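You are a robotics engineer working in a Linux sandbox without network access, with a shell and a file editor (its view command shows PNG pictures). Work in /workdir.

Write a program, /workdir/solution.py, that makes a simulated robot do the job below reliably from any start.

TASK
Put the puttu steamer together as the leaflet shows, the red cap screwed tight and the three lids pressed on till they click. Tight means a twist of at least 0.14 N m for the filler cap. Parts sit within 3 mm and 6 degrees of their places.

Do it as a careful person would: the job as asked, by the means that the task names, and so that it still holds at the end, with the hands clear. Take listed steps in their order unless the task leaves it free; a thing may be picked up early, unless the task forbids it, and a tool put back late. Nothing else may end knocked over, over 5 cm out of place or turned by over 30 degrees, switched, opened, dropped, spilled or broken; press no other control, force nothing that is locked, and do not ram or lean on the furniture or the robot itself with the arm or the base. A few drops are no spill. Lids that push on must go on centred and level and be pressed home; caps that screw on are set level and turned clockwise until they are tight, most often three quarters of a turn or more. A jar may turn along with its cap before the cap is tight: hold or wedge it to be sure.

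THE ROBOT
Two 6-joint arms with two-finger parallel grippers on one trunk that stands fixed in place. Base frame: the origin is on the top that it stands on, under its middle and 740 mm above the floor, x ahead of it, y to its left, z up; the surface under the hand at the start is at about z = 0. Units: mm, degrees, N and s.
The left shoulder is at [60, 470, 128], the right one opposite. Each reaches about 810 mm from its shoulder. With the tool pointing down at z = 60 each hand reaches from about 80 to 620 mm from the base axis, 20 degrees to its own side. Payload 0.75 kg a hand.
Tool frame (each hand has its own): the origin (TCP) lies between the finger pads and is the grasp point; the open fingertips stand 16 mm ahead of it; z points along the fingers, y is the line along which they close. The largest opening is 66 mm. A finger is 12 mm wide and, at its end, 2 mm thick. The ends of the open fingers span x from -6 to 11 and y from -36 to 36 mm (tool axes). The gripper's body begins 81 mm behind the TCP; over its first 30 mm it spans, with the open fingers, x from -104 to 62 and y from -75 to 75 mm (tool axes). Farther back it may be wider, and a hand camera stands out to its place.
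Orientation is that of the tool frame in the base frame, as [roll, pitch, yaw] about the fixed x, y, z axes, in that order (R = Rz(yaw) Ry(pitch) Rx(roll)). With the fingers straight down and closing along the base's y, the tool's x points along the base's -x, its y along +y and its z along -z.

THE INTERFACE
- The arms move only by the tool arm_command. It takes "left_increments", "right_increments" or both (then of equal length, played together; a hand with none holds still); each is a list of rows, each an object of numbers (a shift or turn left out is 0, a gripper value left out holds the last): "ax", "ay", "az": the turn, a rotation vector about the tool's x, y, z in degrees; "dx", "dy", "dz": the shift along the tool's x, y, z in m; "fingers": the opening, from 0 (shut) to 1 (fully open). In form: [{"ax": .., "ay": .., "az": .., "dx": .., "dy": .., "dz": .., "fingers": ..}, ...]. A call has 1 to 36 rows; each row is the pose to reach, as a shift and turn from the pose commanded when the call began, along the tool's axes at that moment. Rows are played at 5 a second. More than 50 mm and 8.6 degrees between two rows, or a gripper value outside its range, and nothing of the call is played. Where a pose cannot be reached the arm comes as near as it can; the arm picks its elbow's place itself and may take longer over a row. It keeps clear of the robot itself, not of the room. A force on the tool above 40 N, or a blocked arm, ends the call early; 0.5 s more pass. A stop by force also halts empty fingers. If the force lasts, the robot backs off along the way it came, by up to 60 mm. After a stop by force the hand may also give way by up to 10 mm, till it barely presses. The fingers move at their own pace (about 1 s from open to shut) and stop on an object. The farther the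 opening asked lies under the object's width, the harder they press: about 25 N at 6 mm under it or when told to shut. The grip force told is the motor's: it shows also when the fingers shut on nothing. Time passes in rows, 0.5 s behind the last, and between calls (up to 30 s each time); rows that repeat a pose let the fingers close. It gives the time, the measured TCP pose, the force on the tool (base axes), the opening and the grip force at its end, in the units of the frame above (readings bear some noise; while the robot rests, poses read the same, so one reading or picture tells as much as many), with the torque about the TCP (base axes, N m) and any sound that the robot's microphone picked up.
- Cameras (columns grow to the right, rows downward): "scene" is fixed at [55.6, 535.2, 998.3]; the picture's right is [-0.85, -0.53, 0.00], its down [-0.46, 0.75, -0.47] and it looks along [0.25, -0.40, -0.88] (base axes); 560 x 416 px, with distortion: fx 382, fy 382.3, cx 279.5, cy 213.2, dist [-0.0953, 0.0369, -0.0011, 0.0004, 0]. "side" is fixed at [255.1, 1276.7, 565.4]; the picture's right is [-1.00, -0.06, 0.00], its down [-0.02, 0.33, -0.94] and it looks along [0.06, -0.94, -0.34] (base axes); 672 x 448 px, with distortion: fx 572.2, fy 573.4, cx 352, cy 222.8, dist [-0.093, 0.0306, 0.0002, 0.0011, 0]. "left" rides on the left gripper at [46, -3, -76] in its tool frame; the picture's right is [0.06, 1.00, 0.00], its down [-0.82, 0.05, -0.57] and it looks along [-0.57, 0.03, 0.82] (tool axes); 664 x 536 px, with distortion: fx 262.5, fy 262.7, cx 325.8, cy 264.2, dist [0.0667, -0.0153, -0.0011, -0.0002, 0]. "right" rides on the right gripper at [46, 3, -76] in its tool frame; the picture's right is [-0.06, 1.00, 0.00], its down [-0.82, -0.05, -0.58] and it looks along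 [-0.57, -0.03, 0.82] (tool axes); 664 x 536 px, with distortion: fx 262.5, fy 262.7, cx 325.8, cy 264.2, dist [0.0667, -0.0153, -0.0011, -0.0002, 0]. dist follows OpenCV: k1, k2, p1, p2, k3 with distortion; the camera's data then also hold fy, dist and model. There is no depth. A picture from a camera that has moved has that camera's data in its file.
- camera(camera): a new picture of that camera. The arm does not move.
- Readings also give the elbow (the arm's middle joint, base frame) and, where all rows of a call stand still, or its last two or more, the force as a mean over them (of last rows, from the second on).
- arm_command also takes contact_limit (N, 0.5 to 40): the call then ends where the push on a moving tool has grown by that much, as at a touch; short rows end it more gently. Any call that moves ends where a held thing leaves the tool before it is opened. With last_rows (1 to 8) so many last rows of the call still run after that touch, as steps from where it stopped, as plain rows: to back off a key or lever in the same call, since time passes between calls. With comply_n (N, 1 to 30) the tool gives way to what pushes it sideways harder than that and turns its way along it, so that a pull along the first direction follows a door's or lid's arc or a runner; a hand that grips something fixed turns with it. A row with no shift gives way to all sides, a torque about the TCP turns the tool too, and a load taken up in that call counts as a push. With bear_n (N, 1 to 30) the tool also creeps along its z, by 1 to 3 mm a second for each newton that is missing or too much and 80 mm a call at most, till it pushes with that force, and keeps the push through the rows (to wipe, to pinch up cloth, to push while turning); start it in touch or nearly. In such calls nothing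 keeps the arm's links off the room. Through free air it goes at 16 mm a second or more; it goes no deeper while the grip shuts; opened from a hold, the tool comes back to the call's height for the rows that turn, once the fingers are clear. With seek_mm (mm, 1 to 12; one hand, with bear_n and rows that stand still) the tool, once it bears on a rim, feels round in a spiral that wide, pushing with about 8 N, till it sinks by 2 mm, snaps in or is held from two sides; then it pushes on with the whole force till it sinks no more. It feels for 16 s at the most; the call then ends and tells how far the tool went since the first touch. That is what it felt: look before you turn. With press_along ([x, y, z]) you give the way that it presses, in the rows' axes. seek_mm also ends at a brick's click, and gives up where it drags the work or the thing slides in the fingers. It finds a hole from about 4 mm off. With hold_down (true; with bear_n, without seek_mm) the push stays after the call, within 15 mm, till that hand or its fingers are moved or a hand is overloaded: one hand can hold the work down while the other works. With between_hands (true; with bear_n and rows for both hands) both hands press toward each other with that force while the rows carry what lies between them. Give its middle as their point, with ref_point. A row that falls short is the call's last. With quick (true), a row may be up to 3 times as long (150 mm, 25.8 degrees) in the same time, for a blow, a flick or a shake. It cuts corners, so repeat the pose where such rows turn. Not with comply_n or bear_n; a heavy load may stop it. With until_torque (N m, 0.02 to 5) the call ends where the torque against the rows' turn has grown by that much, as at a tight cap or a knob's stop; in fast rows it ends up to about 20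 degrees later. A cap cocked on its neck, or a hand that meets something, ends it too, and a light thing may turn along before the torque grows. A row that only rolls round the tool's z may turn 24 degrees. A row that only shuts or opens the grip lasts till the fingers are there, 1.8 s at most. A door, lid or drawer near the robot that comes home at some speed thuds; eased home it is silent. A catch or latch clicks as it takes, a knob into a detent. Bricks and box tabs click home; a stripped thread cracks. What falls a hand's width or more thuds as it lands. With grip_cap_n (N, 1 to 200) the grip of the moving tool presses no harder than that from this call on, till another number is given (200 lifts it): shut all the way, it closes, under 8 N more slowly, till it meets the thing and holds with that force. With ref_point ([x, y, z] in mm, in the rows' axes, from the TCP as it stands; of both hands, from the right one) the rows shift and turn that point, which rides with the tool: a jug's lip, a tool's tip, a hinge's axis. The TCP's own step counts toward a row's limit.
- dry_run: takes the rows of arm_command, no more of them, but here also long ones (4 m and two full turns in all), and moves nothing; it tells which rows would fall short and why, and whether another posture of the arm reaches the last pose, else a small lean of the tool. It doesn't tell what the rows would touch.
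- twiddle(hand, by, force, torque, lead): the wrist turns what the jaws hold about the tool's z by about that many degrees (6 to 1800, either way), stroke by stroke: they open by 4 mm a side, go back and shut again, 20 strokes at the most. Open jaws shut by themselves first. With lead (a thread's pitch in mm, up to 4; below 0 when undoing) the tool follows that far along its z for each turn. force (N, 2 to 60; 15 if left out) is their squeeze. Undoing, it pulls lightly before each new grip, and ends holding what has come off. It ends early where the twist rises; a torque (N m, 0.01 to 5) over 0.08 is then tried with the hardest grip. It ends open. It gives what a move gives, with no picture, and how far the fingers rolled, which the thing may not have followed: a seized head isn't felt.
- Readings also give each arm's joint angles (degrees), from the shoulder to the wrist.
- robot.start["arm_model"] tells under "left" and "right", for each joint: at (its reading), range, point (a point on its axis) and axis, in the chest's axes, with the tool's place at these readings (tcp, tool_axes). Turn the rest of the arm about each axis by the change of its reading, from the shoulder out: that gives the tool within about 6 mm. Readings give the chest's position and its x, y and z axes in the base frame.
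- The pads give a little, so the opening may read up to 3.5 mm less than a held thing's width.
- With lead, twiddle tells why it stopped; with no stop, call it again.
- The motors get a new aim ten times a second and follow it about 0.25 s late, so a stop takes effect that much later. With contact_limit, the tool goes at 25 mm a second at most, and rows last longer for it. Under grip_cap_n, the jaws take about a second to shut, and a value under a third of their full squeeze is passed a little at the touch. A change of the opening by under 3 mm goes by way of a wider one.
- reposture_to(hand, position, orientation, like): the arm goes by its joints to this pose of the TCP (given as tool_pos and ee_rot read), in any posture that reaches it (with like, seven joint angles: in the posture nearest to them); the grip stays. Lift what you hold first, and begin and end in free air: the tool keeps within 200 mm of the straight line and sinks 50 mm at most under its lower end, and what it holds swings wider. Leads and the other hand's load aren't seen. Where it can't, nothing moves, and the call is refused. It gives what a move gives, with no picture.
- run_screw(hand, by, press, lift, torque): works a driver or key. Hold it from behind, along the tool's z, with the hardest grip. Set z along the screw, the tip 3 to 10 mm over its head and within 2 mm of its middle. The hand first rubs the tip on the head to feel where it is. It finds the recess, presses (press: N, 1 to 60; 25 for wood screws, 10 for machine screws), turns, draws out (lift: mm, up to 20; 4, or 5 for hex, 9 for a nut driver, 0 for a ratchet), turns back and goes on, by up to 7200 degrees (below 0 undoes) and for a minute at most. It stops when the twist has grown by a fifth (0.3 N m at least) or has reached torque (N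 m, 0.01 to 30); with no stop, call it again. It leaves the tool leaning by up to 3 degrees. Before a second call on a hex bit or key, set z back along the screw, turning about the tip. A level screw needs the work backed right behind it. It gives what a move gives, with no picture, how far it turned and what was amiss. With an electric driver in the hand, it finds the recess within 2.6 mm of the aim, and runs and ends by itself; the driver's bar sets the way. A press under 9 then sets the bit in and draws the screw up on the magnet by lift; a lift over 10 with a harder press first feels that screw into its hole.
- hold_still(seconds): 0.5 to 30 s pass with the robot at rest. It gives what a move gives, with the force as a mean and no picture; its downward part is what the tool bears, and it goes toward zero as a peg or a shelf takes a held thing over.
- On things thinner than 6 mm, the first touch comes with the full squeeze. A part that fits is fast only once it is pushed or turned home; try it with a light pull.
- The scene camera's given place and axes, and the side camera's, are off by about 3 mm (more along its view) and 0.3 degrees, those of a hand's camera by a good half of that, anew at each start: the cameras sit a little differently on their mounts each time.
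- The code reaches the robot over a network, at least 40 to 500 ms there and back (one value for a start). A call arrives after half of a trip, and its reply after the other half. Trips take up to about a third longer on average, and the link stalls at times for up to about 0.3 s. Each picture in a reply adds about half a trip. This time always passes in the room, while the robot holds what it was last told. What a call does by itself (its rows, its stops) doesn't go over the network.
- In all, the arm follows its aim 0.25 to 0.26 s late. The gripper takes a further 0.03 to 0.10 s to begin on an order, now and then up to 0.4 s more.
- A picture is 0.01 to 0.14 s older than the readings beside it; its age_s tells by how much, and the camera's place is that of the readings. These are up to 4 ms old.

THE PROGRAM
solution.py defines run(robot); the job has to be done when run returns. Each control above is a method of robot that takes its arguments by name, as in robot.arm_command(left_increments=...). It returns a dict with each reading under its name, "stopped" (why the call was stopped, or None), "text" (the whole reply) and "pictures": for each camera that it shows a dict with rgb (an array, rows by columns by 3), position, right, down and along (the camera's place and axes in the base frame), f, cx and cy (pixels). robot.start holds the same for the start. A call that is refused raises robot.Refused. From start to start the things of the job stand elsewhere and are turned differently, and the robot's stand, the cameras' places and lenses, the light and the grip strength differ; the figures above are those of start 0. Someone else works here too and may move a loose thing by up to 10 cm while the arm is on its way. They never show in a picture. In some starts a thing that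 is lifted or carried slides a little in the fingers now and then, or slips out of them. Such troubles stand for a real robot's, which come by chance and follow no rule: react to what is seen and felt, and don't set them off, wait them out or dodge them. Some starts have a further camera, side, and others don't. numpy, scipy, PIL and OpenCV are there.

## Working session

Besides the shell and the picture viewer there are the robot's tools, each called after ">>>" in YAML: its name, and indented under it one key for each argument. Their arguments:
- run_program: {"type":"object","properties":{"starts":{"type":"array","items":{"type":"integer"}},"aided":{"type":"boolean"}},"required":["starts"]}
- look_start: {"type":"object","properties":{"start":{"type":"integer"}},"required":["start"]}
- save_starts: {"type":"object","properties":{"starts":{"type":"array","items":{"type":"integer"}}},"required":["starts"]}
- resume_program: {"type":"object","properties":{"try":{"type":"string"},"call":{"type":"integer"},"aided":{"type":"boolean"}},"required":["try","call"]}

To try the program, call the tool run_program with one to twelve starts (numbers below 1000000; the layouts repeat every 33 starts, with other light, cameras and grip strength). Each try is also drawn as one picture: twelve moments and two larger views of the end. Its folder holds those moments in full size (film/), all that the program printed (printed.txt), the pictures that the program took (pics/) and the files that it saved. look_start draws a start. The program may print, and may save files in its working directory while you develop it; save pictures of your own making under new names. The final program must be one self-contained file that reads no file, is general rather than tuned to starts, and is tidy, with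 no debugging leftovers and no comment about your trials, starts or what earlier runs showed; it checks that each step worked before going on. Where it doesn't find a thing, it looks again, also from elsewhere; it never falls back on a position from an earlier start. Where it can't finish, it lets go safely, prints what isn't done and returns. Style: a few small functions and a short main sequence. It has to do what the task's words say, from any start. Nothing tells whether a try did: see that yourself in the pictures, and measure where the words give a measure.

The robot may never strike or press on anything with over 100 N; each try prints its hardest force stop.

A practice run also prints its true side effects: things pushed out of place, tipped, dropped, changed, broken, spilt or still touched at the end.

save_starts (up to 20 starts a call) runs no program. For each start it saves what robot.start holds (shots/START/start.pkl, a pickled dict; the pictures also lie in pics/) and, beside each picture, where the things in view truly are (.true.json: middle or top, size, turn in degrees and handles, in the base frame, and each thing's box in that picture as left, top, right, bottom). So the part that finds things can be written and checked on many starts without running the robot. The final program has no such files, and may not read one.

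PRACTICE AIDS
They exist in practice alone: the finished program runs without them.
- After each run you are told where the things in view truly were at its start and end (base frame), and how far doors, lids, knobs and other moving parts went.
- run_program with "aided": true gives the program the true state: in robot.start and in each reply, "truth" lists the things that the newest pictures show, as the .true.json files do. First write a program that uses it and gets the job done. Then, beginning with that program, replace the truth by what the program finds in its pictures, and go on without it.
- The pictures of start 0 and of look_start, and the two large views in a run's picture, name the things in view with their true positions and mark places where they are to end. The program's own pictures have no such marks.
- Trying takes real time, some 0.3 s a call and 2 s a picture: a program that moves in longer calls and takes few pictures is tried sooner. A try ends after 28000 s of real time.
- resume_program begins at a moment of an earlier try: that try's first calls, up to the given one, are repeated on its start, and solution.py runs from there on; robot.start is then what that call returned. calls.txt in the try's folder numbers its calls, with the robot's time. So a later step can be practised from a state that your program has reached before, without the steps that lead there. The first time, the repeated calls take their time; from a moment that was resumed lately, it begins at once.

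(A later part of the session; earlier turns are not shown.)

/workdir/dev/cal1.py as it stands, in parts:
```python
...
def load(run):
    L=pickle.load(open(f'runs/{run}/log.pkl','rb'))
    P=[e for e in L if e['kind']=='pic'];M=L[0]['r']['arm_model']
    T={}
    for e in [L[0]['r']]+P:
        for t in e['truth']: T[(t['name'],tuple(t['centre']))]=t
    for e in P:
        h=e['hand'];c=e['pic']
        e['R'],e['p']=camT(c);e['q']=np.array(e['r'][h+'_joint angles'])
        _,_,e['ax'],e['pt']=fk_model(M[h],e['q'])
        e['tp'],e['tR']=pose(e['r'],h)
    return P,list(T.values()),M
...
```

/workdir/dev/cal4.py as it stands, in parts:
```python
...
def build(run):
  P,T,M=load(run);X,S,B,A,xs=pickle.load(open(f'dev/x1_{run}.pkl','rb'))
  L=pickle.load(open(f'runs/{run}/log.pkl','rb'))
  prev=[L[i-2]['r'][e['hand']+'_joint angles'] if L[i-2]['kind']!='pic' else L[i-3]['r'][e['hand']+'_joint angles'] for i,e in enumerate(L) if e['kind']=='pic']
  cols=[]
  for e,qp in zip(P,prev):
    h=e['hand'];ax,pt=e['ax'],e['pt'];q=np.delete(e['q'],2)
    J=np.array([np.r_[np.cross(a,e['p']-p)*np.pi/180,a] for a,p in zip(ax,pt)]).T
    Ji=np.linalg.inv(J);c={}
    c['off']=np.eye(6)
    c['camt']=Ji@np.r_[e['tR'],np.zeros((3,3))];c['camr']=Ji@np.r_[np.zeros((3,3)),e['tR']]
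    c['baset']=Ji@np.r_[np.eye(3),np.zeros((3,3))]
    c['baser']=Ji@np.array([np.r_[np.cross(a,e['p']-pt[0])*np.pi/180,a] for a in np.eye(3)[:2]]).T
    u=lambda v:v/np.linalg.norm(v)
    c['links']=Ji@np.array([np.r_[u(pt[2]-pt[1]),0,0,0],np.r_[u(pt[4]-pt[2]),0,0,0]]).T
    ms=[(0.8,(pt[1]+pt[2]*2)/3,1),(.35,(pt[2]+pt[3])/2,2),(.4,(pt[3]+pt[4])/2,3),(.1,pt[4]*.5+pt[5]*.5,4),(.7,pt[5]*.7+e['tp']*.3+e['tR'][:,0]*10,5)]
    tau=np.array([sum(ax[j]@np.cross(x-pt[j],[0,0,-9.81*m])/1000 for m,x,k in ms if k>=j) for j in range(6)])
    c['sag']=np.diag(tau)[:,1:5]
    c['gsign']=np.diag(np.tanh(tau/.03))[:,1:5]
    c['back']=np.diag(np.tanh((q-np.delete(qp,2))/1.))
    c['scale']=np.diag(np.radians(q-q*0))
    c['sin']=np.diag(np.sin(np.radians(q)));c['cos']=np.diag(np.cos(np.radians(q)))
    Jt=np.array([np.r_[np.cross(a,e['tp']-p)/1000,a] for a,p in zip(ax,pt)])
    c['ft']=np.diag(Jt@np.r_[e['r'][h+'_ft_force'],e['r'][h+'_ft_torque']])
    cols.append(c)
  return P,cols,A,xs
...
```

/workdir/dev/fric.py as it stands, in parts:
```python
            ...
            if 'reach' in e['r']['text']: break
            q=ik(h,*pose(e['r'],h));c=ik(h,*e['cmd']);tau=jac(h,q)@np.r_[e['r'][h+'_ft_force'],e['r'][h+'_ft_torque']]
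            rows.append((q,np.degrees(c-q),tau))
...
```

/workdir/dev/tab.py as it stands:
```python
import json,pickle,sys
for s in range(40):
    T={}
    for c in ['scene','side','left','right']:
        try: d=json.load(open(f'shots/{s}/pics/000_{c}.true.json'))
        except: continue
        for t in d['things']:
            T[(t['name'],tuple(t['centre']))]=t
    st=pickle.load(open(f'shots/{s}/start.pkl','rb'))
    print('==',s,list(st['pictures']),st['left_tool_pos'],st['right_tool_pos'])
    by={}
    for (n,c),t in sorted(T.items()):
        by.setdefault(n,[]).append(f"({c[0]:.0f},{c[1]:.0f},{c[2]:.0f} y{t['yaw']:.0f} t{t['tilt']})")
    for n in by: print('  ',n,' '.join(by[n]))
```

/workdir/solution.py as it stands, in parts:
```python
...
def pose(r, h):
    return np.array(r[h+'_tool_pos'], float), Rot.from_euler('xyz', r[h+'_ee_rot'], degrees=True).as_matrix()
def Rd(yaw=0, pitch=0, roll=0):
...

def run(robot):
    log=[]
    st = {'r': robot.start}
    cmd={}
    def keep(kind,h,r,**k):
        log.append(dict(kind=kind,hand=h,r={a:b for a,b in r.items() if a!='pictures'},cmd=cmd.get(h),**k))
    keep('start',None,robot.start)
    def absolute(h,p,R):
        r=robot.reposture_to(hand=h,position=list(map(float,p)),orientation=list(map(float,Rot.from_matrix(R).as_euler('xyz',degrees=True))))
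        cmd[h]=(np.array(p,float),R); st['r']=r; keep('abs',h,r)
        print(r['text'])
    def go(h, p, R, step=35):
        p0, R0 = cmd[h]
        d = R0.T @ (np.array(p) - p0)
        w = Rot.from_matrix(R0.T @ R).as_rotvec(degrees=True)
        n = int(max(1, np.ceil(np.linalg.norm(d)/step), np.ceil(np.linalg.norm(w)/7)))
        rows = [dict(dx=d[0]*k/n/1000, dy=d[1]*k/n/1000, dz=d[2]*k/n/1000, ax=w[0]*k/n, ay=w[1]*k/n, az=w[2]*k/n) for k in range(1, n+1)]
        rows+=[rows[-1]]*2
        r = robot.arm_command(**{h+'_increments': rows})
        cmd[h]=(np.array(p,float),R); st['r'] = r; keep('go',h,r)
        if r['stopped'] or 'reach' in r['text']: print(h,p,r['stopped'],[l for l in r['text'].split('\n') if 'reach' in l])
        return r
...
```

```bash
cd /workdir
mkdir -p src; cat > src/a_arm.py <<'E'
"""Puts the puttu steamer together: cap, tubes, sieves, coir grips, lids.

Lengths are in mm, angles in radians. A pose is a 4 x 4 matrix; a part's own frame has its
origin in the middle of its foot and z along its axis.
"""
import itertools
from dataclasses import dataclass

import cv2
import numpy as np
from scipy import ndimage
from scipy.optimize import least_squares
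from scipy.spatial.transform import Rotation

DEG = np.pi / 180
UP = np.array([0., 0., 1.])
inv = np.linalg.inv
norm = np.linalg.norm
rng = np.random.default_rng(0)


class Trouble(Exception):
    """A step did not work out."""


# ---------------------------------------------------------------- geometry

def shift(x=0., y=0., z=0.):
    x, y, z = np.broadcast_arrays(x, y, z)
    pose = np.tile(np.eye(4), x.shape + (1, 1))
    pose[..., :3, 3] = np.stack([x, y, z], -1)
    return pose


def turn(axis, angle):
    i, j = {'x': (1, 2), 'y': (2, 0), 'z': (0, 1)}[axis]
    pose = np.tile(np.eye(4), np.shape(angle) + (1, 1))
    pose[..., i, i] = pose[..., j, j] = np.cos(angle)
    pose[..., j, i], pose[..., i, j] = np.sin(angle), -np.sin(angle)
    return pose


def twist(step):
    """The pose of a shift and a rotation vector."""
    pose = shift(*step[:3])
    pose[:3, :3] = Rotation.from_rotvec(step[3:6]).as_matrix()
    return pose


def untwist(pose):
    return np.r_[pose[:3, 3], Rotation.from_matrix(pose[:3, :3]).as_rotvec()]


def apply(pose, points):
    return points @ np.swapaxes(pose[..., :3, :3], -1, -2) + pose[..., None, :3, 3]


def unit(v):
    return v / (norm(v, axis=-1, keepdims=True) + 1e-12)


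def leaning(heading, lean):
    """The tool pointing down, then leant towards a heading; its fingers close level."""
    return turn('z', heading) @ turn('y', np.pi - np.asarray(lean))


def between(start, end, fractions):
    """Poses on the straight way from start to end."""
    step = untwist(inv(start) @ end)
    return np.array([start @ twist(step * f) for f in fractions])


def eased(steps):
    """Fractions of a way that begin and end gently; none of them exceeds 1 / steps."""
    count = int(np.ceil(steps)) + 3
    speed = np.minimum(1, (np.minimum(np.arange(count), np.arange(count)[::-1]) + .5) / 3)
    return np.cumsum(speed) / speed.sum()


# ---------------------------------------------------------------- the arms

UPPER_ARM, ELBOW_OFFSET, FOREARM, HAND = 300., 59.6, 300., 199.7
JOINT_LOW = np.array([-170, -80, 20, -170, 12, -170]) * DEG
JOINT_HIGH = np.array([170, 68, 160, 170, 122, 170]) * DEG
JOINT_PLAY = np.array([.24, .36, .33, .08, .08, .24]) * DEG
FULL_OPENING = 66.


def chain(shoulder, q):
    """Frames of the elbow, the wrist and the tool for joint angles q."""
    q = np.moveaxis(np.asarray(q), -1, 0)
    elbow = shift(*shoulder) @ turn('z', q[0]) @ turn('y', q[1]) @ shift(ELBOW_OFFSET, 0, UPPER_ARM)
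    wrist = elbow @ turn('y', q[2]) @ shift(z=FOREARM)
    return elbow, wrist, wrist @ turn('z', q[3]) @ turn('y', q[4]) @ shift(z=HAND) @ turn('z', q[5])


def solve_joints(shoulder, tool):
    """Joint angles for tool poses, elbow up; NaN beyond the arm's length."""
    wrist = tool[..., :3, 3] - HAND * tool[..., :3, 2] - shoulder
    out, span = np.hypot(wrist[..., 0], wrist[..., 1]), norm(wrist, axis=-1)
    upper, bend = np.hypot(UPPER_ARM, ELBOW_OFFSET), np.arctan2(ELBOW_OFFSET, UPPER_ARM)
    with np.errstate(invalid='ignore'):
        lift = np.arccos((span ** 2 + upper ** 2 - FOREARM ** 2) / (2 * span * upper))
        fold = np.arccos((span ** 2 - upper ** 2 - FOREARM ** 2) / (2 * upper * FOREARM))
    q1, q2, q3 = np.arctan2(wrist[..., 1], wrist[..., 0]), np.arctan2(out, wrist[..., 2]) - lift - bend, fold + bend
    m = turn('y', -q2 - q3) @ turn('z', -q1) @ tool
    return np.stack([q1, q2, q3, np.arctan2(m[..., 1, 2], m[..., 0, 2]), np.arccos(np.clip(m[..., 2, 2], -1, 1)),
                     np.arctan2(m[..., 2, 1], -m[..., 2, 0])], -1)


def within_limits(q, margin=0.):
    return ((q > JOINT_LOW + margin) & (q < JOINT_HIGH - margin)).all(-1)


def sag(q):
    """How far the soft joints hang from their command under the arm's weight."""
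    upper, fore = np.sin(q[..., 1] + .2), np.sin(q[..., 1] + q[..., 2])
    zero = 0 * fore
    return np.stack([zero, .8 * upper + .55 * fore, .65 * fore, zero, zero, zero], -1) * DEG


class Arm:
    """One arm: its readings, its calibration and moves that allow for sag and friction."""

    def __init__(self, robot, side):
        self.robot, self.side = robot, side
        self.shoulder = np.add(robot.start['arm_model'][side]['point'][1], robot.start['chest position'])
        self.errors = np.zeros(15)      # joint offsets, the camera on its mount, the arm's base
        self.play = np.zeros(6)         # how far each joint trails its command through friction
        self.held = None
        self.read(robot.start)
        picture = robot.start['pictures'][side]
        self.mount = inv(self.reading) @ camera_pose(picture)

    def read(self, reply):
        self.reply = reply
        self.reading = shift(*reply[self.side + '_tool_pos'])
        self.reading[:3, :3] = Rotation.from_euler('xyz', reply[self.side + '_ee_rot'], degrees=True).as_matrix()
        self.motors = solve_joints(self.shoulder, self.reading)
        if np.isnan(self.motors).any():
            sign = -1 if self.side == 'left' else 1
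            self.motors = np.delete(reply[self.side + '_joint angles'], 2) * [sign, 1, 1, sign, 1, sign] * DEG
        self.opening = reply[self.side + '_opening']
        self.force = np.array(reply[self.side + '_ft_force'])

    @property
    def base(self):
        return self.shoulder + self.errors[12:]

    @property
    def joints(self):
        return self.motors + self.errors[:6]

    @property
    def tool(self):
        return chain(self.base, self.joints)[2]

    def solve(self, tool):
        return solve_joints(self.base, tool)

    def send(self, poses, opening=None, **options):
        """Plays poses given from the commanded pose, along its axes."""
        rows = [dict(zip(('dx', 'dy', 'dz', 'ax', 'ay', 'az'), map(float, untwist(p) / [1e3, 1e3, 1e3, DEG, DEG, DEG])))
                for p in poses]
        if opening is not None:
            rows = [dict(row, fingers=float(np.clip(opening / FULL_OPENING, 0, 1))) for row in rows]
        self.read(self.robot.arm_command(**{self.side + '_increments': rows}, **options))
        return self.reply['stopped']

    def follow(self, path, opening=None, **options):
        """Follows a path of joint angles; gives why it stopped early, if it did."""
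        for piece in np.array_split(path, int(np.ceil(len(path) / 35))):
            before = last = self.motors
            play, aims = self.play, []
            for q in piece - self.errors[:6]:
                moving = np.abs(q - last) > .015 * DEG
                play, last = np.where(moving, np.sign(q - last) * JOINT_PLAY, play), np.where(moving, q, last)
                aims.append(last + play - sag(last))
            start = chain(self.shoulder, before + self.play - sag(before))[2]
            stopped = self.send(inv(start) @ chain(self.shoulder, aims + aims[-1:])[2], opening, **options)
            self.play = np.zeros(6) if stopped else np.clip(play + last - self.motors, -JOINT_PLAY, JOINT_PLAY)
            if stopped:
                return stopped

    def swing(self, goal, opening=None, pace=1.):
        """Goes to a posture with all joints in step."""
        way = np.linspace(self.joints, goal, 30)
        tools = chain(self.base, way)[2]
        steps = np.abs([untwist(inv(a) @ b) for a, b in zip(tools, tools[1:])])
        rows = 29 * max(norm(steps[:, :3], axis=1).max() / 38, norm(steps[:, 3:], axis=1).max() / (7 * DEG))
        return self.follow(way[0] + eased(rows / pace)[:, None] * (goal - way[0]), opening)

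    def glide(self, goal, step=20., opening=None, **options):
        """Goes straight to a tool pose, by at most step mm in a row."""
        way = untwist(inv(self.tool) @ goal)
        rows = max(norm(way[:3]) / step, norm(way[3:]) / (step * DEG / 4))
        path = self.solve(between(self.tool, goal, eased(rows) if rows > .5 else [.5, 1]))
        if np.isnan(path).any():
            raise Trouble('a pose lies out of reach')
        return self.follow(path, opening, **options)

    def settle(self, goal, point=(0, 0, 0), within=.4, tries=4):
        """Trims the pose until a point that rides with the tool is where the goal puts it."""
        point = np.array([point], float)
        for _ in range(tries):
            if norm(apply(self.tool, point) - apply(goal, point)) < within:
                break
            self.glide(goal)

    def fingers(self, opening, rows=2, **options):
        self.send([np.eye(4)] * rows, opening, **options)


def camera_pose(picture):
    u, _, v = np.linalg.svd(np.stack([picture['right'], picture['down'], picture['along']], 1))
    pose = shift(*picture['position'])
    pose[:3, :3] = u @ v
    return pose
E
cat > dev/harness.py <<'E'

# ================= dev harness =================
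import pickle as _pk, time as _tm, traceback as _tb
class Rec:
    def __init__(s, robot): s._r=robot; s.start=robot.start; s.Refused=robot.Refused; s.log=[('start',{},robot.start)]; s.truth={}; s._t(robot.start)
    def _t(s,r):
        if r.get('truth'): s.last_truth=r['truth']
    def __getattr__(s,name):
        def call(**k):
            r=getattr(s._r,name)(**k); s.log.append((name,k,r)); s._t(r); return r
        return call
    def note(s,*a): s.log.append(('note',{},a))
    def save(s): _pk.dump(s.log,open('log.pkl','wb'))
np.set_printoptions(precision=2,suppress=True,linewidth=200)
def run(robot):
    rec=Rec(robot)
    try: experiment(rec)
    except BaseException: print(_tb.format_exc()[-1500:])
    finally: rec.save()
E
cat > dev/build.py <<'E'
import sys,glob
parts=[open(f).read() for f in sorted(glob.glob('/workdir/src/*.py'))]
txt='\n\n'.join(parts)
open('/workdir/dev/lib.py','w').write(txt)
if len(sys.argv)>1:
    if sys.argv[1]=='lib': sys.exit()
    if 'def run(' in txt: txt=txt.replace('def run(','def main_run(')
    txt+=open('/workdir/dev/harness.py').read()+''.join(open(f).read() for f in sys.argv[1:])
open('/workdir/solution.py','w').write(txt)
E
cat > dev/e_survey.py <<'E'
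SURVEY=[(200,300,340,-30,-12),(300,440,340,10,0),(440,420,300,-5,22),(340,210,310,-75,15),(230,130,290,-20,0),(380,330,320,55,5),(410,220,290,-25,35),(260,330,260,-110,0)]
def survey(robot,arms):
    for a in arms: a.swing(a.solve(shift(280,a.shoulder[1],340)@leaning(0,0)))
    for a in arms:
        s=np.sign(a.shoulder[1])
        for x,y,z,h,l in SURVEY:
            q=a.solve(shift(x,s*y,z)@leaning(s*h*DEG,l*DEG)); assert within_limits(q),(x,y,q/DEG)
            a.swing(q); robot.note('survey',a.side); robot.camera(camera=a.side)
        a.swing(a.solve(shift(280,a.shoulder[1],340)@leaning(0,0)))
E
cat > dev/e1.py <<'E'
def experiment(robot):
    arms=L,R=Arm(robot,'left'),Arm(robot,'right')
    survey(robot,arms)
    for a in arms:
        for o in (50,33,16,0,66):
            a.fingers(o,4); robot.note('fingers',a.side,a.opening); robot.camera(camera=a.side)
    for a in arms:
        s=np.sign(a.shoulder[1]);E=[]
        for k in range(5):
            T=shift(rng.uniform(250,370),s*rng.uniform(-60,300),rng.uniform(200,260))@leaning(-s*rng.uniform(30,70)*DEG,rng.uniform(35,50)*DEG)
            a.swing(a.solve(T));e=[norm((a.tool-T)[:3,3])]
            for i in range(3): a.glide(T);e.append(norm((a.tool-T)[:3,3]))
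            T=shift(z=-30)@T;a.glide(T,6);e.append(norm((a.tool-T)[:2,3]));e.append((a.tool-T)[2,3])
            T=shift(*rng.normal(0,2,2))@T
            for i in range(3): a.glide(T);e.append(norm((a.tool-T)[:3,3]))
            E.append(e)
        print(np.array(E).round(1))
        a.swing(a.solve(shift(280,a.shoulder[1],340)@leaning(0,0)))
    L.swing(L.solve(shift(280,110,250)@leaning(-90*DEG,0)))
    R.swing(R.solve(shift(280,-120,300)@leaning(90*DEG,55*DEG)))
    for h in (-90,-135,-45,0,45):
        L.swing(L.solve(shift(280,110,250)@leaning(h*DEG,0))); robot.note('gripper'); robot.camera(camera='right')
E
python3 dev/build.py dev/e_survey.py dev/e1.py; cd dev; python3 -c "
from lib import *
exec(open('e_survey.py').read())
for x,y,z,h,l in SURVEY: print((solve_joints(np.array([60,470,128]),shift(x,y,z)@leaning(h*DEG,l*DEG))/DEG).round())
for h in (-90,-135,-45,0,45): print((solve_joints(np.array([60,470,128]),shift(280,110,250)@leaning(h*DEG,0))/DEG).round())
print((solve_joints(np.array([60,-470,128]),shift(280,-120,300)@leaning(90*DEG,55*DEG))/DEG).round())
print(np.diff(eased(10)).max(),eased(1),eased(3))
"
```

```text
[-47. -15.  86.  -4. 121. -19.]
[ -7. -18.  87.   0. 111. -17.]
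[-8. -9. 89.  1. 78. -3.]
[-38.  -2.  78.  -9.  92.  36.]
[-63.   6.  71.   0. 103. -43.]
[-26.   0.  72.   5. 107. -80.]
[-39.  -8.  94.   9.  60. -17.]
[-35. -21. 106.  -0.  96.  75.]
[-59.  13.  69.  -0.  98.  31.]
[-59.  13.  69.  -0.  98.  76.]
[-59.  13.  69.   0.  98. -14.]
[-59.  13.  69.   0.  98. -59.]
[ -59.   13.   69.    0.   98. -104.]
[ 40. -13. 107.  49.  56. -67.]
0.10000000000000003 [0.125 0.5   0.875 1.   ] [0.05555556 0.22222222 0.5        0.77777778 0.94444444 1.        ]
```

```bash
cd /workdir; ls; ls runs src dev
```

```text
dev
pics
runs
shots
solution.py
src
start0
view
dev:
a1.py
a2.py
a3.py
build.py
cal1.py
cal2.py
cal3.py
cal4.py
cal5.py
cal6.py
e1.py
e_survey.py
fric.py
geo.py
harness.py
kin.py
lib.py
mont.py
prof.py
sfm.py
sfm_005_start1.pkl
sfm_005_start19.pkl
sfm_005_start8.pkl
tab.py
x0_005_start1.pkl
x0_005_start19.pkl
x0_005_start8.pkl
x1_005_start1.pkl
x1_005_start19.pkl
x1_005_start8.pkl

runs:
003_start2
004_start0
005_start1
005_start19
005_start8

src:
a_arm.py
```

```bash
cd /workdir; cat src/a_arm.py; cat dev/build.py dev/harness.py dev/e_survey.py dev/e1.py
```

```text
"""Puts the puttu steamer together: cap, tubes, sieves, coir grips, lids.

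Lengths are in mm, angles in radians. A pose is a 4 x 4 matrix; a part's own frame has its
origin in the middle of its foot and z along its axis.
"""
import itertools
from dataclasses import dataclass

import cv2
import numpy as np
from scipy import ndimage
from scipy.optimize import least_squares
from scipy.spatial.transform import Rotation

DEG = np.pi / 180
UP = np.array([0., 0., 1.])
inv = np.linalg.inv
norm = np.linalg.norm
rng = np.random.default_rng(0)


class Trouble(Exception):
    """A step did not work out."""


# ---------------------------------------------------------------- geometry

def shift(x=0., y=0., z=0.):
    x, y, z = np.broadcast_arrays(x, y, z)
    pose = np.tile(np.eye(4), x.shape + (1, 1))
    pose[..., :3, 3] = np.stack([x, y, z], -1)
    return pose


def turn(axis, angle):
    i, j = {'x': (1, 2), 'y': (2, 0), 'z': (0, 1)}[axis]
    pose = np.tile(np.eye(4), np.shape(angle) + (1, 1))
    pose[..., i, i] = pose[..., j, j] = np.cos(angle)
    pose[..., j, i], pose[..., i, j] = np.sin(angle), -np.sin(angle)
    return pose


def twist(step):
    """The pose of a shift and a rotation vector."""
    pose = shift(*step[:3])
    pose[:3, :3] = Rotation.from_rotvec(step[3:6]).as_matrix()
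    return pose


def untwist(pose):
    return np.r_[pose[:3, 3], Rotation.from_matrix(pose[:3, :3]).as_rotvec()]


def apply(pose, points):
    return points @ np.swapaxes(pose[..., :3, :3], -1, -2) + pose[..., None, :3, 3]


def unit(v):
    return v / (norm(v, axis=-1, keepdims=True) + 1e-12)


def leaning(heading, lean):
    """The tool pointing down, then leant towards a heading; its fingers close level."""
    return turn('z', heading) @ turn('y', np.pi - np.asarray(lean))


def between(start, end, fractions):
    """Poses on the straight way from start to end."""
    step = untwist(inv(start) @ end)
    return np.array([start @ twist(step * f) for f in fractions])


def eased(steps):
    """Fractions of a way that begin and end gently; none of them exceeds 1 / steps."""
    count = int(np.ceil(steps)) + 3
    speed = np.minimum(1, (np.minimum(np.arange(count), np.arange(count)[::-1]) + .5) / 3)
    return np.cumsum(speed) / speed.sum()


# ---------------------------------------------------------------- the arms

UPPER_ARM, ELBOW_OFFSET, FOREARM, HAND = 300., 59.6, 300., 199.7
JOINT_LOW = np.array([-170, -80, 20, -170, 12, -170]) * DEG
JOINT_HIGH = np.array([170, 68, 160, 170, 122, 170]) * DEG
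JOINT_PLAY = np.array([.24, .36, .33, .08, .08, .24]) * DEG
FULL_OPENING = 66.


def chain(shoulder, q):
    """Frames of the elbow, the wrist and the tool for joint angles q."""
    q = np.moveaxis(np.asarray(q), -1, 0)
    elbow = shift(*shoulder) @ turn('z', q[0]) @ turn('y', q[1]) @ shift(ELBOW_OFFSET, 0, UPPER_ARM)
    wrist = elbow @ turn('y', q[2]) @ shift(z=FOREARM)
    return elbow, wrist, wrist @ turn('z', q[3]) @ turn('y', q[4]) @ shift(z=HAND) @ turn('z', q[5])


def solve_joints(shoulder, tool):
    """Joint angles for tool poses, elbow up; NaN beyond the arm's length."""
    wrist = tool[..., :3, 3] - HAND * tool[..., :3, 2] - shoulder
    out, span = np.hypot(wrist[..., 0], wrist[..., 1]), norm(wrist, axis=-1)
    upper, bend = np.hypot(UPPER_ARM, ELBOW_OFFSET), np.arctan2(ELBOW_OFFSET, UPPER_ARM)
    with np.errstate(invalid='ignore'):
        lift = np.arccos((span ** 2 + upper ** 2 - FOREARM ** 2) / (2 * span * upper))
        fold = np.arccos((span ** 2 - upper ** 2 - FOREARM ** 2) / (2 * upper * FOREARM))
    q1, q2, q3 = np.arctan2(wrist[..., 1], wrist[..., 0]), np.arctan2(out, wrist[..., 2]) - lift - bend, fold + bend
    m = turn('y', -q2 - q3) @ turn('z', -q1) @ tool
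    return np.stack([q1, q2, q3, np.arctan2(m[..., 1, 2], m[..., 0, 2]), np.arccos(np.clip(m[..., 2, 2], -1, 1)),
                     np.arctan2(m[..., 2, 1], -m[..., 2, 0])], -1)


def within_limits(q, margin=0.):
    return ((q > JOINT_LOW + margin) & (q < JOINT_HIGH - margin)).all(-1)


def sag(q):
    """How far the soft joints hang from their command under the arm's weight."""
    upper, fore = np.sin(q[..., 1] + .2), np.sin(q[..., 1] + q[..., 2])
    zero = 0 * fore
    return np.stack([zero, .8 * upper + .55 * fore, .65 * fore, zero, zero, zero], -1) * DEG


class Arm:
    """One arm: its readings, its calibration and moves that allow for sag and friction."""

    def __init__(self, robot, side):
        self.robot, self.side = robot, side
        self.shoulder = np.add(robot.start['arm_model'][side]['point'][1], robot.start['chest position'])
        self.errors = np.zeros(15)      # joint offsets, the camera on its mount, the arm's base
        self.play = np.zeros(6)         # how far each joint trails its command through friction
        self.held = None
        self.read(robot.start)
        picture = robot.start['pictures'][side]
        self.mount = inv(self.reading) @ camera_pose(picture)

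    def read(self, reply):
        self.reply = reply
        self.reading = shift(*reply[self.side + '_tool_pos'])
        self.reading[:3, :3] = Rotation.from_euler('xyz', reply[self.side + '_ee_rot'], degrees=True).as_matrix()
        self.motors = solve_joints(self.shoulder, self.reading)
        if np.isnan(self.motors).any():
            sign = -1 if self.side == 'left' else 1
            self.motors = np.delete(reply[self.side + '_joint angles'], 2) * [sign, 1, 1, sign, 1, sign] * DEG
        self.opening = reply[self.side + '_opening']
        self.force = np.array(reply[self.side + '_ft_force'])

    @property
    def base(self):
        return self.shoulder + self.errors[12:]

    @property
    def joints(self):
        return self.motors + self.errors[:6]

    @property
    def tool(self):
        return chain(self.base, self.joints)[2]

    def solve(self, tool):
        return solve_joints(self.base, tool)

    def send(self, poses, opening=None, **options):
        """Plays poses given from the commanded pose, along its axes."""
        rows = [dict(zip(('dx', 'dy', 'dz', 'ax', 'ay', 'az'), map(float, untwist(p) / [1e3, 1e3, 1e3, DEG, DEG, DEG])))
                for p in poses]
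        if opening is not None:
            rows = [dict(row, fingers=float(np.clip(opening / FULL_OPENING, 0, 1))) for row in rows]
        self.read(self.robot.arm_command(**{self.side + '_increments': rows}, **options))
        return self.reply['stopped']

    def follow(self, path, opening=None, **options):
        """Follows a path of joint angles; gives why it stopped early, if it did."""
        for piece in np.array_split(path, int(np.ceil(len(path) / 35))):
            before = last = self.motors
            play, aims = self.play, []
            for q in piece - self.errors[:6]:
                moving = np.abs(q - last) > .015 * DEG
                play, last = np.where(moving, np.sign(q - last) * JOINT_PLAY, play), np.where(moving, q, last)
                aims.append(last + play - sag(last))
            start = chain(self.shoulder, before + self.play - sag(before))[2]
            stopped = self.send(inv(start) @ chain(self.shoulder, aims + aims[-1:])[2], opening, **options)
            self.play = np.zeros(6) if stopped else np.clip(play + last - self.motors, -JOINT_PLAY, JOINT_PLAY)
            if stopped:
                return stopped

    def swing(self, goal, opening=None, pace=1.):
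        """Goes to a posture with all joints in step."""
        way = np.linspace(self.joints, goal, 30)
        tools = chain(self.base, way)[2]
        steps = np.abs([untwist(inv(a) @ b) for a, b in zip(tools, tools[1:])])
        rows = 29 * max(norm(steps[:, :3], axis=1).max() / 38, norm(steps[:, 3:], axis=1).max() / (7 * DEG))
        return self.follow(way[0] + eased(rows / pace)[:, None] * (goal - way[0]), opening)

    def glide(self, goal, step=20., opening=None, **options):
        """Goes straight to a tool pose, by at most step mm in a row."""
        way = untwist(inv(self.tool) @ goal)
        rows = max(norm(way[:3]) / step, norm(way[3:]) / (step * DEG / 4))
        path = self.solve(between(self.tool, goal, eased(rows) if rows > .5 else [.5, 1]))
        if np.isnan(path).any():
            raise Trouble('a pose lies out of reach')
        return self.follow(path, opening, **options)

    def settle(self, goal, point=(0, 0, 0), within=.4, tries=4):
        """Trims the pose until a point that rides with the tool is where the goal puts it."""
        point = np.array([point], float)
        for _ in range(tries):
            if norm(apply(self.tool, point) - apply(goal, point)) < within:
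                break
            self.glide(goal)

    def fingers(self, opening, rows=2, **options):
        self.send([np.eye(4)] * rows, opening, **options)


def camera_pose(picture):
    u, _, v = np.linalg.svd(np.stack([picture['right'], picture['down'], picture['along']], 1))
    pose = shift(*picture['position'])
    pose[:3, :3] = u @ v
    return pose
import sys,glob
parts=[open(f).read() for f in sorted(glob.glob('/workdir/src/*.py'))]
txt='\n\n'.join(parts)
open('/workdir/dev/lib.py','w').write(txt)
if len(sys.argv)>1:
    if sys.argv[1]=='lib': sys.exit()
    if 'def run(' in txt: txt=txt.replace('def run(','def main_run(')
    txt+=open('/workdir/dev/harness.py').read()+''.join(open(f).read() for f in sys.argv[1:])
open('/workdir/solution.py','w').write(txt)

# ================= dev harness =================
import pickle as _pk, time as _tm, traceback as _tb
class Rec:
    def __init__(s, robot): s._r=robot; s.start=robot.start; s.Refused=robot.Refused; s.log=[('start',{},robot.start)]; s.truth={}; s._t(robot.start)
    def _t(s,r):
        if r.get('truth'): s.last_truth=r['truth']
    def __getattr__(s,name):
        def call(**k):
            r=getattr(s._r,name)(**k); s.log.append((name,k,r)); s._t(r); return r
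        return call
    def note(s,*a): s.log.append(('note',{},a))
    def save(s): _pk.dump(s.log,open('log.pkl','wb'))
np.set_printoptions(precision=2,suppress=True,linewidth=200)
def run(robot):
    rec=Rec(robot)
    try: experiment(rec)
    except BaseException: print(_tb.format_exc()[-1500:])
    finally: rec.save()
SURVEY=[(200,300,340,-30,-12),(300,440,340,10,0),(440,420,300,-5,22),(340,210,310,-75,15),(230,130,290,-20,0),(380,330,320,55,5),(410,220,290,-25,35),(260,330,260,-110,0)]
def survey(robot,arms):
    for a in arms: a.swing(a.solve(shift(280,a.shoulder[1],340)@leaning(0,0)))
    for a in arms:
        s=np.sign(a.shoulder[1])
        for x,y,z,h,l in SURVEY:
            q=a.solve(shift(x,s*y,z)@leaning(s*h*DEG,l*DEG)); assert within_limits(q),(x,y,q/DEG)
            a.swing(q); robot.note('survey',a.side); robot.camera(camera=a.side)
        a.swing(a.solve(shift(280,a.shoulder[1],340)@leaning(0,0)))
def experiment(robot):
    arms=L,R=Arm(robot,'left'),Arm(robot,'right')
    survey(robot,arms)
    for a in arms:
        for o in (50,33,16,0,66):
            a.fingers(o,4); robot.note('fingers',a.side,a.opening); robot.camera(camera=a.side)
    for a in arms:
        s=np.sign(a.shoulder[1]);E=[]
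        for k in range(5):
            T=shift(rng.uniform(250,370),s*rng.uniform(-60,300),rng.uniform(200,260))@leaning(-s*rng.uniform(30,70)*DEG,rng.uniform(35,50)*DEG)
            a.swing(a.solve(T));e=[norm((a.tool-T)[:3,3])]
            for i in range(3): a.glide(T);e.append(norm((a.tool-T)[:3,3]))
            T=shift(z=-30)@T;a.glide(T,6);e.append(norm((a.tool-T)[:2,3]));e.append((a.tool-T)[2,3])
            T=shift(*rng.normal(0,2,2))@T
            for i in range(3): a.glide(T);e.append(norm((a.tool-T)[:3,3]))
            E.append(e)
        print(np.array(E).round(1))
        a.swing(a.solve(shift(280,a.shoulder[1],340)@leaning(0,0)))
    L.swing(L.solve(shift(280,110,250)@leaning(-90*DEG,0)))
    R.swing(R.solve(shift(280,-120,300)@leaning(90*DEG,55*DEG)))
    for h in (-90,-135,-45,0,45):
        L.swing(L.solve(shift(280,110,250)@leaning(h*DEG,0))); robot.note('gripper'); robot.camera(camera='right')
```

```bash
cd /workdir; python3 dev/build.py dev/e_survey.py dev/e1.py; python3 dev/tab.py 2>/dev/null | head -80
```

```text
== 0 ['scene', 'right', 'left', 'side'] [311.1, 168.5, 247.8] [338.2, -96.5, 246.2]
   coir grip (196,164,27 y34 t15) (232,405,28 y-43 t17) (365,255,32 y-70 t0)
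   filler cap (220,-373,22 y179 t0)
   puttu steamer (324,-46,50 y162 t0)
   puttu tube (377,431,63 y50 t0) (438,142,75 y-165 t0) (675,263,28 y-92 t92)
   steamer leaflet (647,-62,133 y-89 t0)
   stemmed sieve (294,-336,56 y-153 t0) (303,-527,44 y-105 t0) (406,-262,56 y156 t0)
   tube board (372,255,6 y-90 t0)
   vented lid (307,-453,28 y-95 t0) (408,-527,22 y39 t13) (552,-344,16 y-149 t0)
== 1 ['scene', 'right', 'left', 'side'] [305.9, 177.2, 246.4] [312.4, -163.6, 246.7]
   coir grip (178,50,20 y-131 t0) (264,215,32 y-5 t0) (386,385,20 y81 t0)
   filler cap (221,-317,22 y11 t0)
   puttu steamer (367,-94,50 y-93 t0)
   puttu tube (367,198,75 y-91 t0) (448,111,75 y-127 t0) (468,290,75 y63 t0)
   sieve board (371,-392,6 y-90 t0)
   steamer leaflet (647,-90,133 y-89 t0)
   stemmed sieve (333,-470,56 y-175 t0) (341,-559,44 y-42 t0)
   tube board (372,205,6 y-90 t0)
   vented lid (200,-219,16 y109 t0) (218,-396,28 y146 t0) (417,-422,28 y78 t0)
== 2 ['scene', 'right', 'left', 'side'] [248.3, 337.3, 372.9] [300.2, -469.9, 324.3]
   coir grip (314,532,20 y-147 t0) (319,334,32 y162 t0) (472,430,32 y-11 t0)
   filler cap (229,-77,10 y-81 t0)
   puttu steamer (397,52,50 y-90 t0)
   puttu tube (141,69,28 y-33 t92) (213,281,75 y35 t0) (434,253,75 y-45 t0)
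   sieve board (372,-245,6 y-90 t0)
   stemmed sieve (396,-218,56 y47 t0) (469,-119,56 y-84 t0) (610,-264,13 y97 t100)
   tube board (357,349,6 y-90 t0)
   vented lid (170,-162,16 y-168 t0) (275,-160,28 y8 t0) (322,-405,23 y-16 t17)
== 3 ['scene', 'right', 'left', 'side'] [268.2, 109.7, 294.5] [304.2, -181.7, 297.0]
   coir grip (154,-41,20 y-176 t0) (157,127,28 y33 t16) (203,412,29 y52 t20)
   filler cap (171,-329,22 y10 t0)
   puttu steamer (322,-45,50 y-90 t0)
   puttu tube (37,249,28 y84 t92) (402,273,75 y149 t0) (438,543,28 y-58 t92)
   sieve board (322,-345,6 y-90 t0)
   stemmed sieve (207,-435,56 y-14 t0) (220,-238,56 y-148 t0) (390,-238,56 y89 t0)
   tube board (322,255,6 y-90 t0)
   vented lid (305,-499,25 y105 t21) (438,-466,28 y96 t0) (440,-357,28 y-159 t0)
== 4 ['scene', 'right', 'left', 'side'] [402.0, 364.0, 274.4] [287.2, -17.6, 244.8]
   coir grip (164,183,20 y145 t0) (219,386,32 y164 t0) (420,459,20 y21 t0)
   filler cap (227,-396,22 y98 t0)
   puttu steamer (355,-29,50 y-95 t0)
   puttu tube (285,273,75 y44 t0) (472,367,75 y-85 t0) (488,271,75 y92 t0)
   steamer leaflet (643,51,133 y-89 t0)
   stemmed sieve (256,-454,56 y27 t0) (451,-334,56 y-55 t0) (593,-361,13 y99 t100)
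   tube board (363,281,6 y-91 t0)
   vented lid (215,-284,28 y-178 t0) (417,-460,28 y83 t0) (541,-442,23 y-100 t16)
== 5 ['scene', 'right', 'left', 'side'] [288.2, 206.3, 309.4] [344.8, -69.2, 245.1]
   coir grip (219,328,32 y162 t0) (320,177,32 y-9 t0) (357,355,32 y170 t0)
   filler cap (217,-30,10 y-61 t0)
   puttu steamer (375,-41,50 y-93 t0)
   puttu tube (73,275,28 y89 t92) (449,313,75 y-142 t0) (479,210,75 y-133 t0)
   steamer leaflet (644,-67,133 y-91 t0)
   stemmed sieve (335,-348,56 y52 t0) (420,-268,56 y-35 t0) (473,-535,44 y177 t0)
   tube board (367,269,6 y-91 t0)
   vented lid (192,-372,22 y97 t14) (388,-528,16 y-49 t0) (514,-324,28 y94 t0)
== 6 ['scene', 'right', 'left', 'side'] [289.0, 205.2, 302.7] [332.6, -118.3, 245.7]
   coir grip (145,49,20 y101 t0) (271,401,32 y-109 t0) (438,364,32 y-103 t0)
   filler cap (216,-380,22 y136 t0)
   puttu steamer (321,-30,50 y-89 t0)
   puttu tube (18,277,28 y-170 t92) (184,385,75 y163 t0) (193,171,75 y-55 t0)
   steamer leaflet (592,-45,133 y-90 t0)
   stemmed sieve (429,-532,44 y100 t0) (441,-432,56 y-93 t0) (458,-325,56 y-52 t0)
   tube board (306,274,6 y-94 t0)
   vented lid (145,-44,16 y-81 t0) (150,-201,22 y-118 t13) (275,-516,22 y-128 t13)
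== 7 ['scene', 'right', 'left', 'side'] [351.6, 225.1, 247.3] [283.5, -614.6, 243.5]
   coir grip (231,186,32 y175 t0) (361,326,32 y-143 t0) (546,369,27 y180 t16)
   filler cap (224,-118,10 y69 t0)
   puttu steamer (383,-46,50 y-95 t0)
   puttu tube (230,52,63 y87 t0) (440,156,75 y-61 t0) (518,290,75 y-167 t0)
   sieve board (365,-354,6 y-92 t0)
   stemmed sieve (274,-385,56 y-153 t0) (347,-520,44 y27 t0) (352,-243,56 y-13 t0)
   tube board (372,255,6 y-90 t0)
   vented lid (238,-257,28 y153 t0) (370,-379,28 y58 t0) (542,-362,22 y16 t14)
== 8 ['scene', 'right', 'left', 'side'] [316.1, 274.7, 312.4] [299.9, -469.7, 323.9]
   coir grip (207,382,32 y55 t0) (310,486,20 y88 t0) (466,222,32 y-1 t0)
   filler cap (501,-358,22 y-24 t0)
   puttu steamer (372,5,50 y-90 t0)
   puttu tube (221,91,63 y-16 t0) (363,375,75 y117 t0) (387,201,75 y-99 t0)
   sieve board (361,-287,6 y-90 t0)
   stemmed sieve (415,-246,56 y14 t0) (500,-455,44 y28 t0) (512,-281,56 y-170 t0)
```

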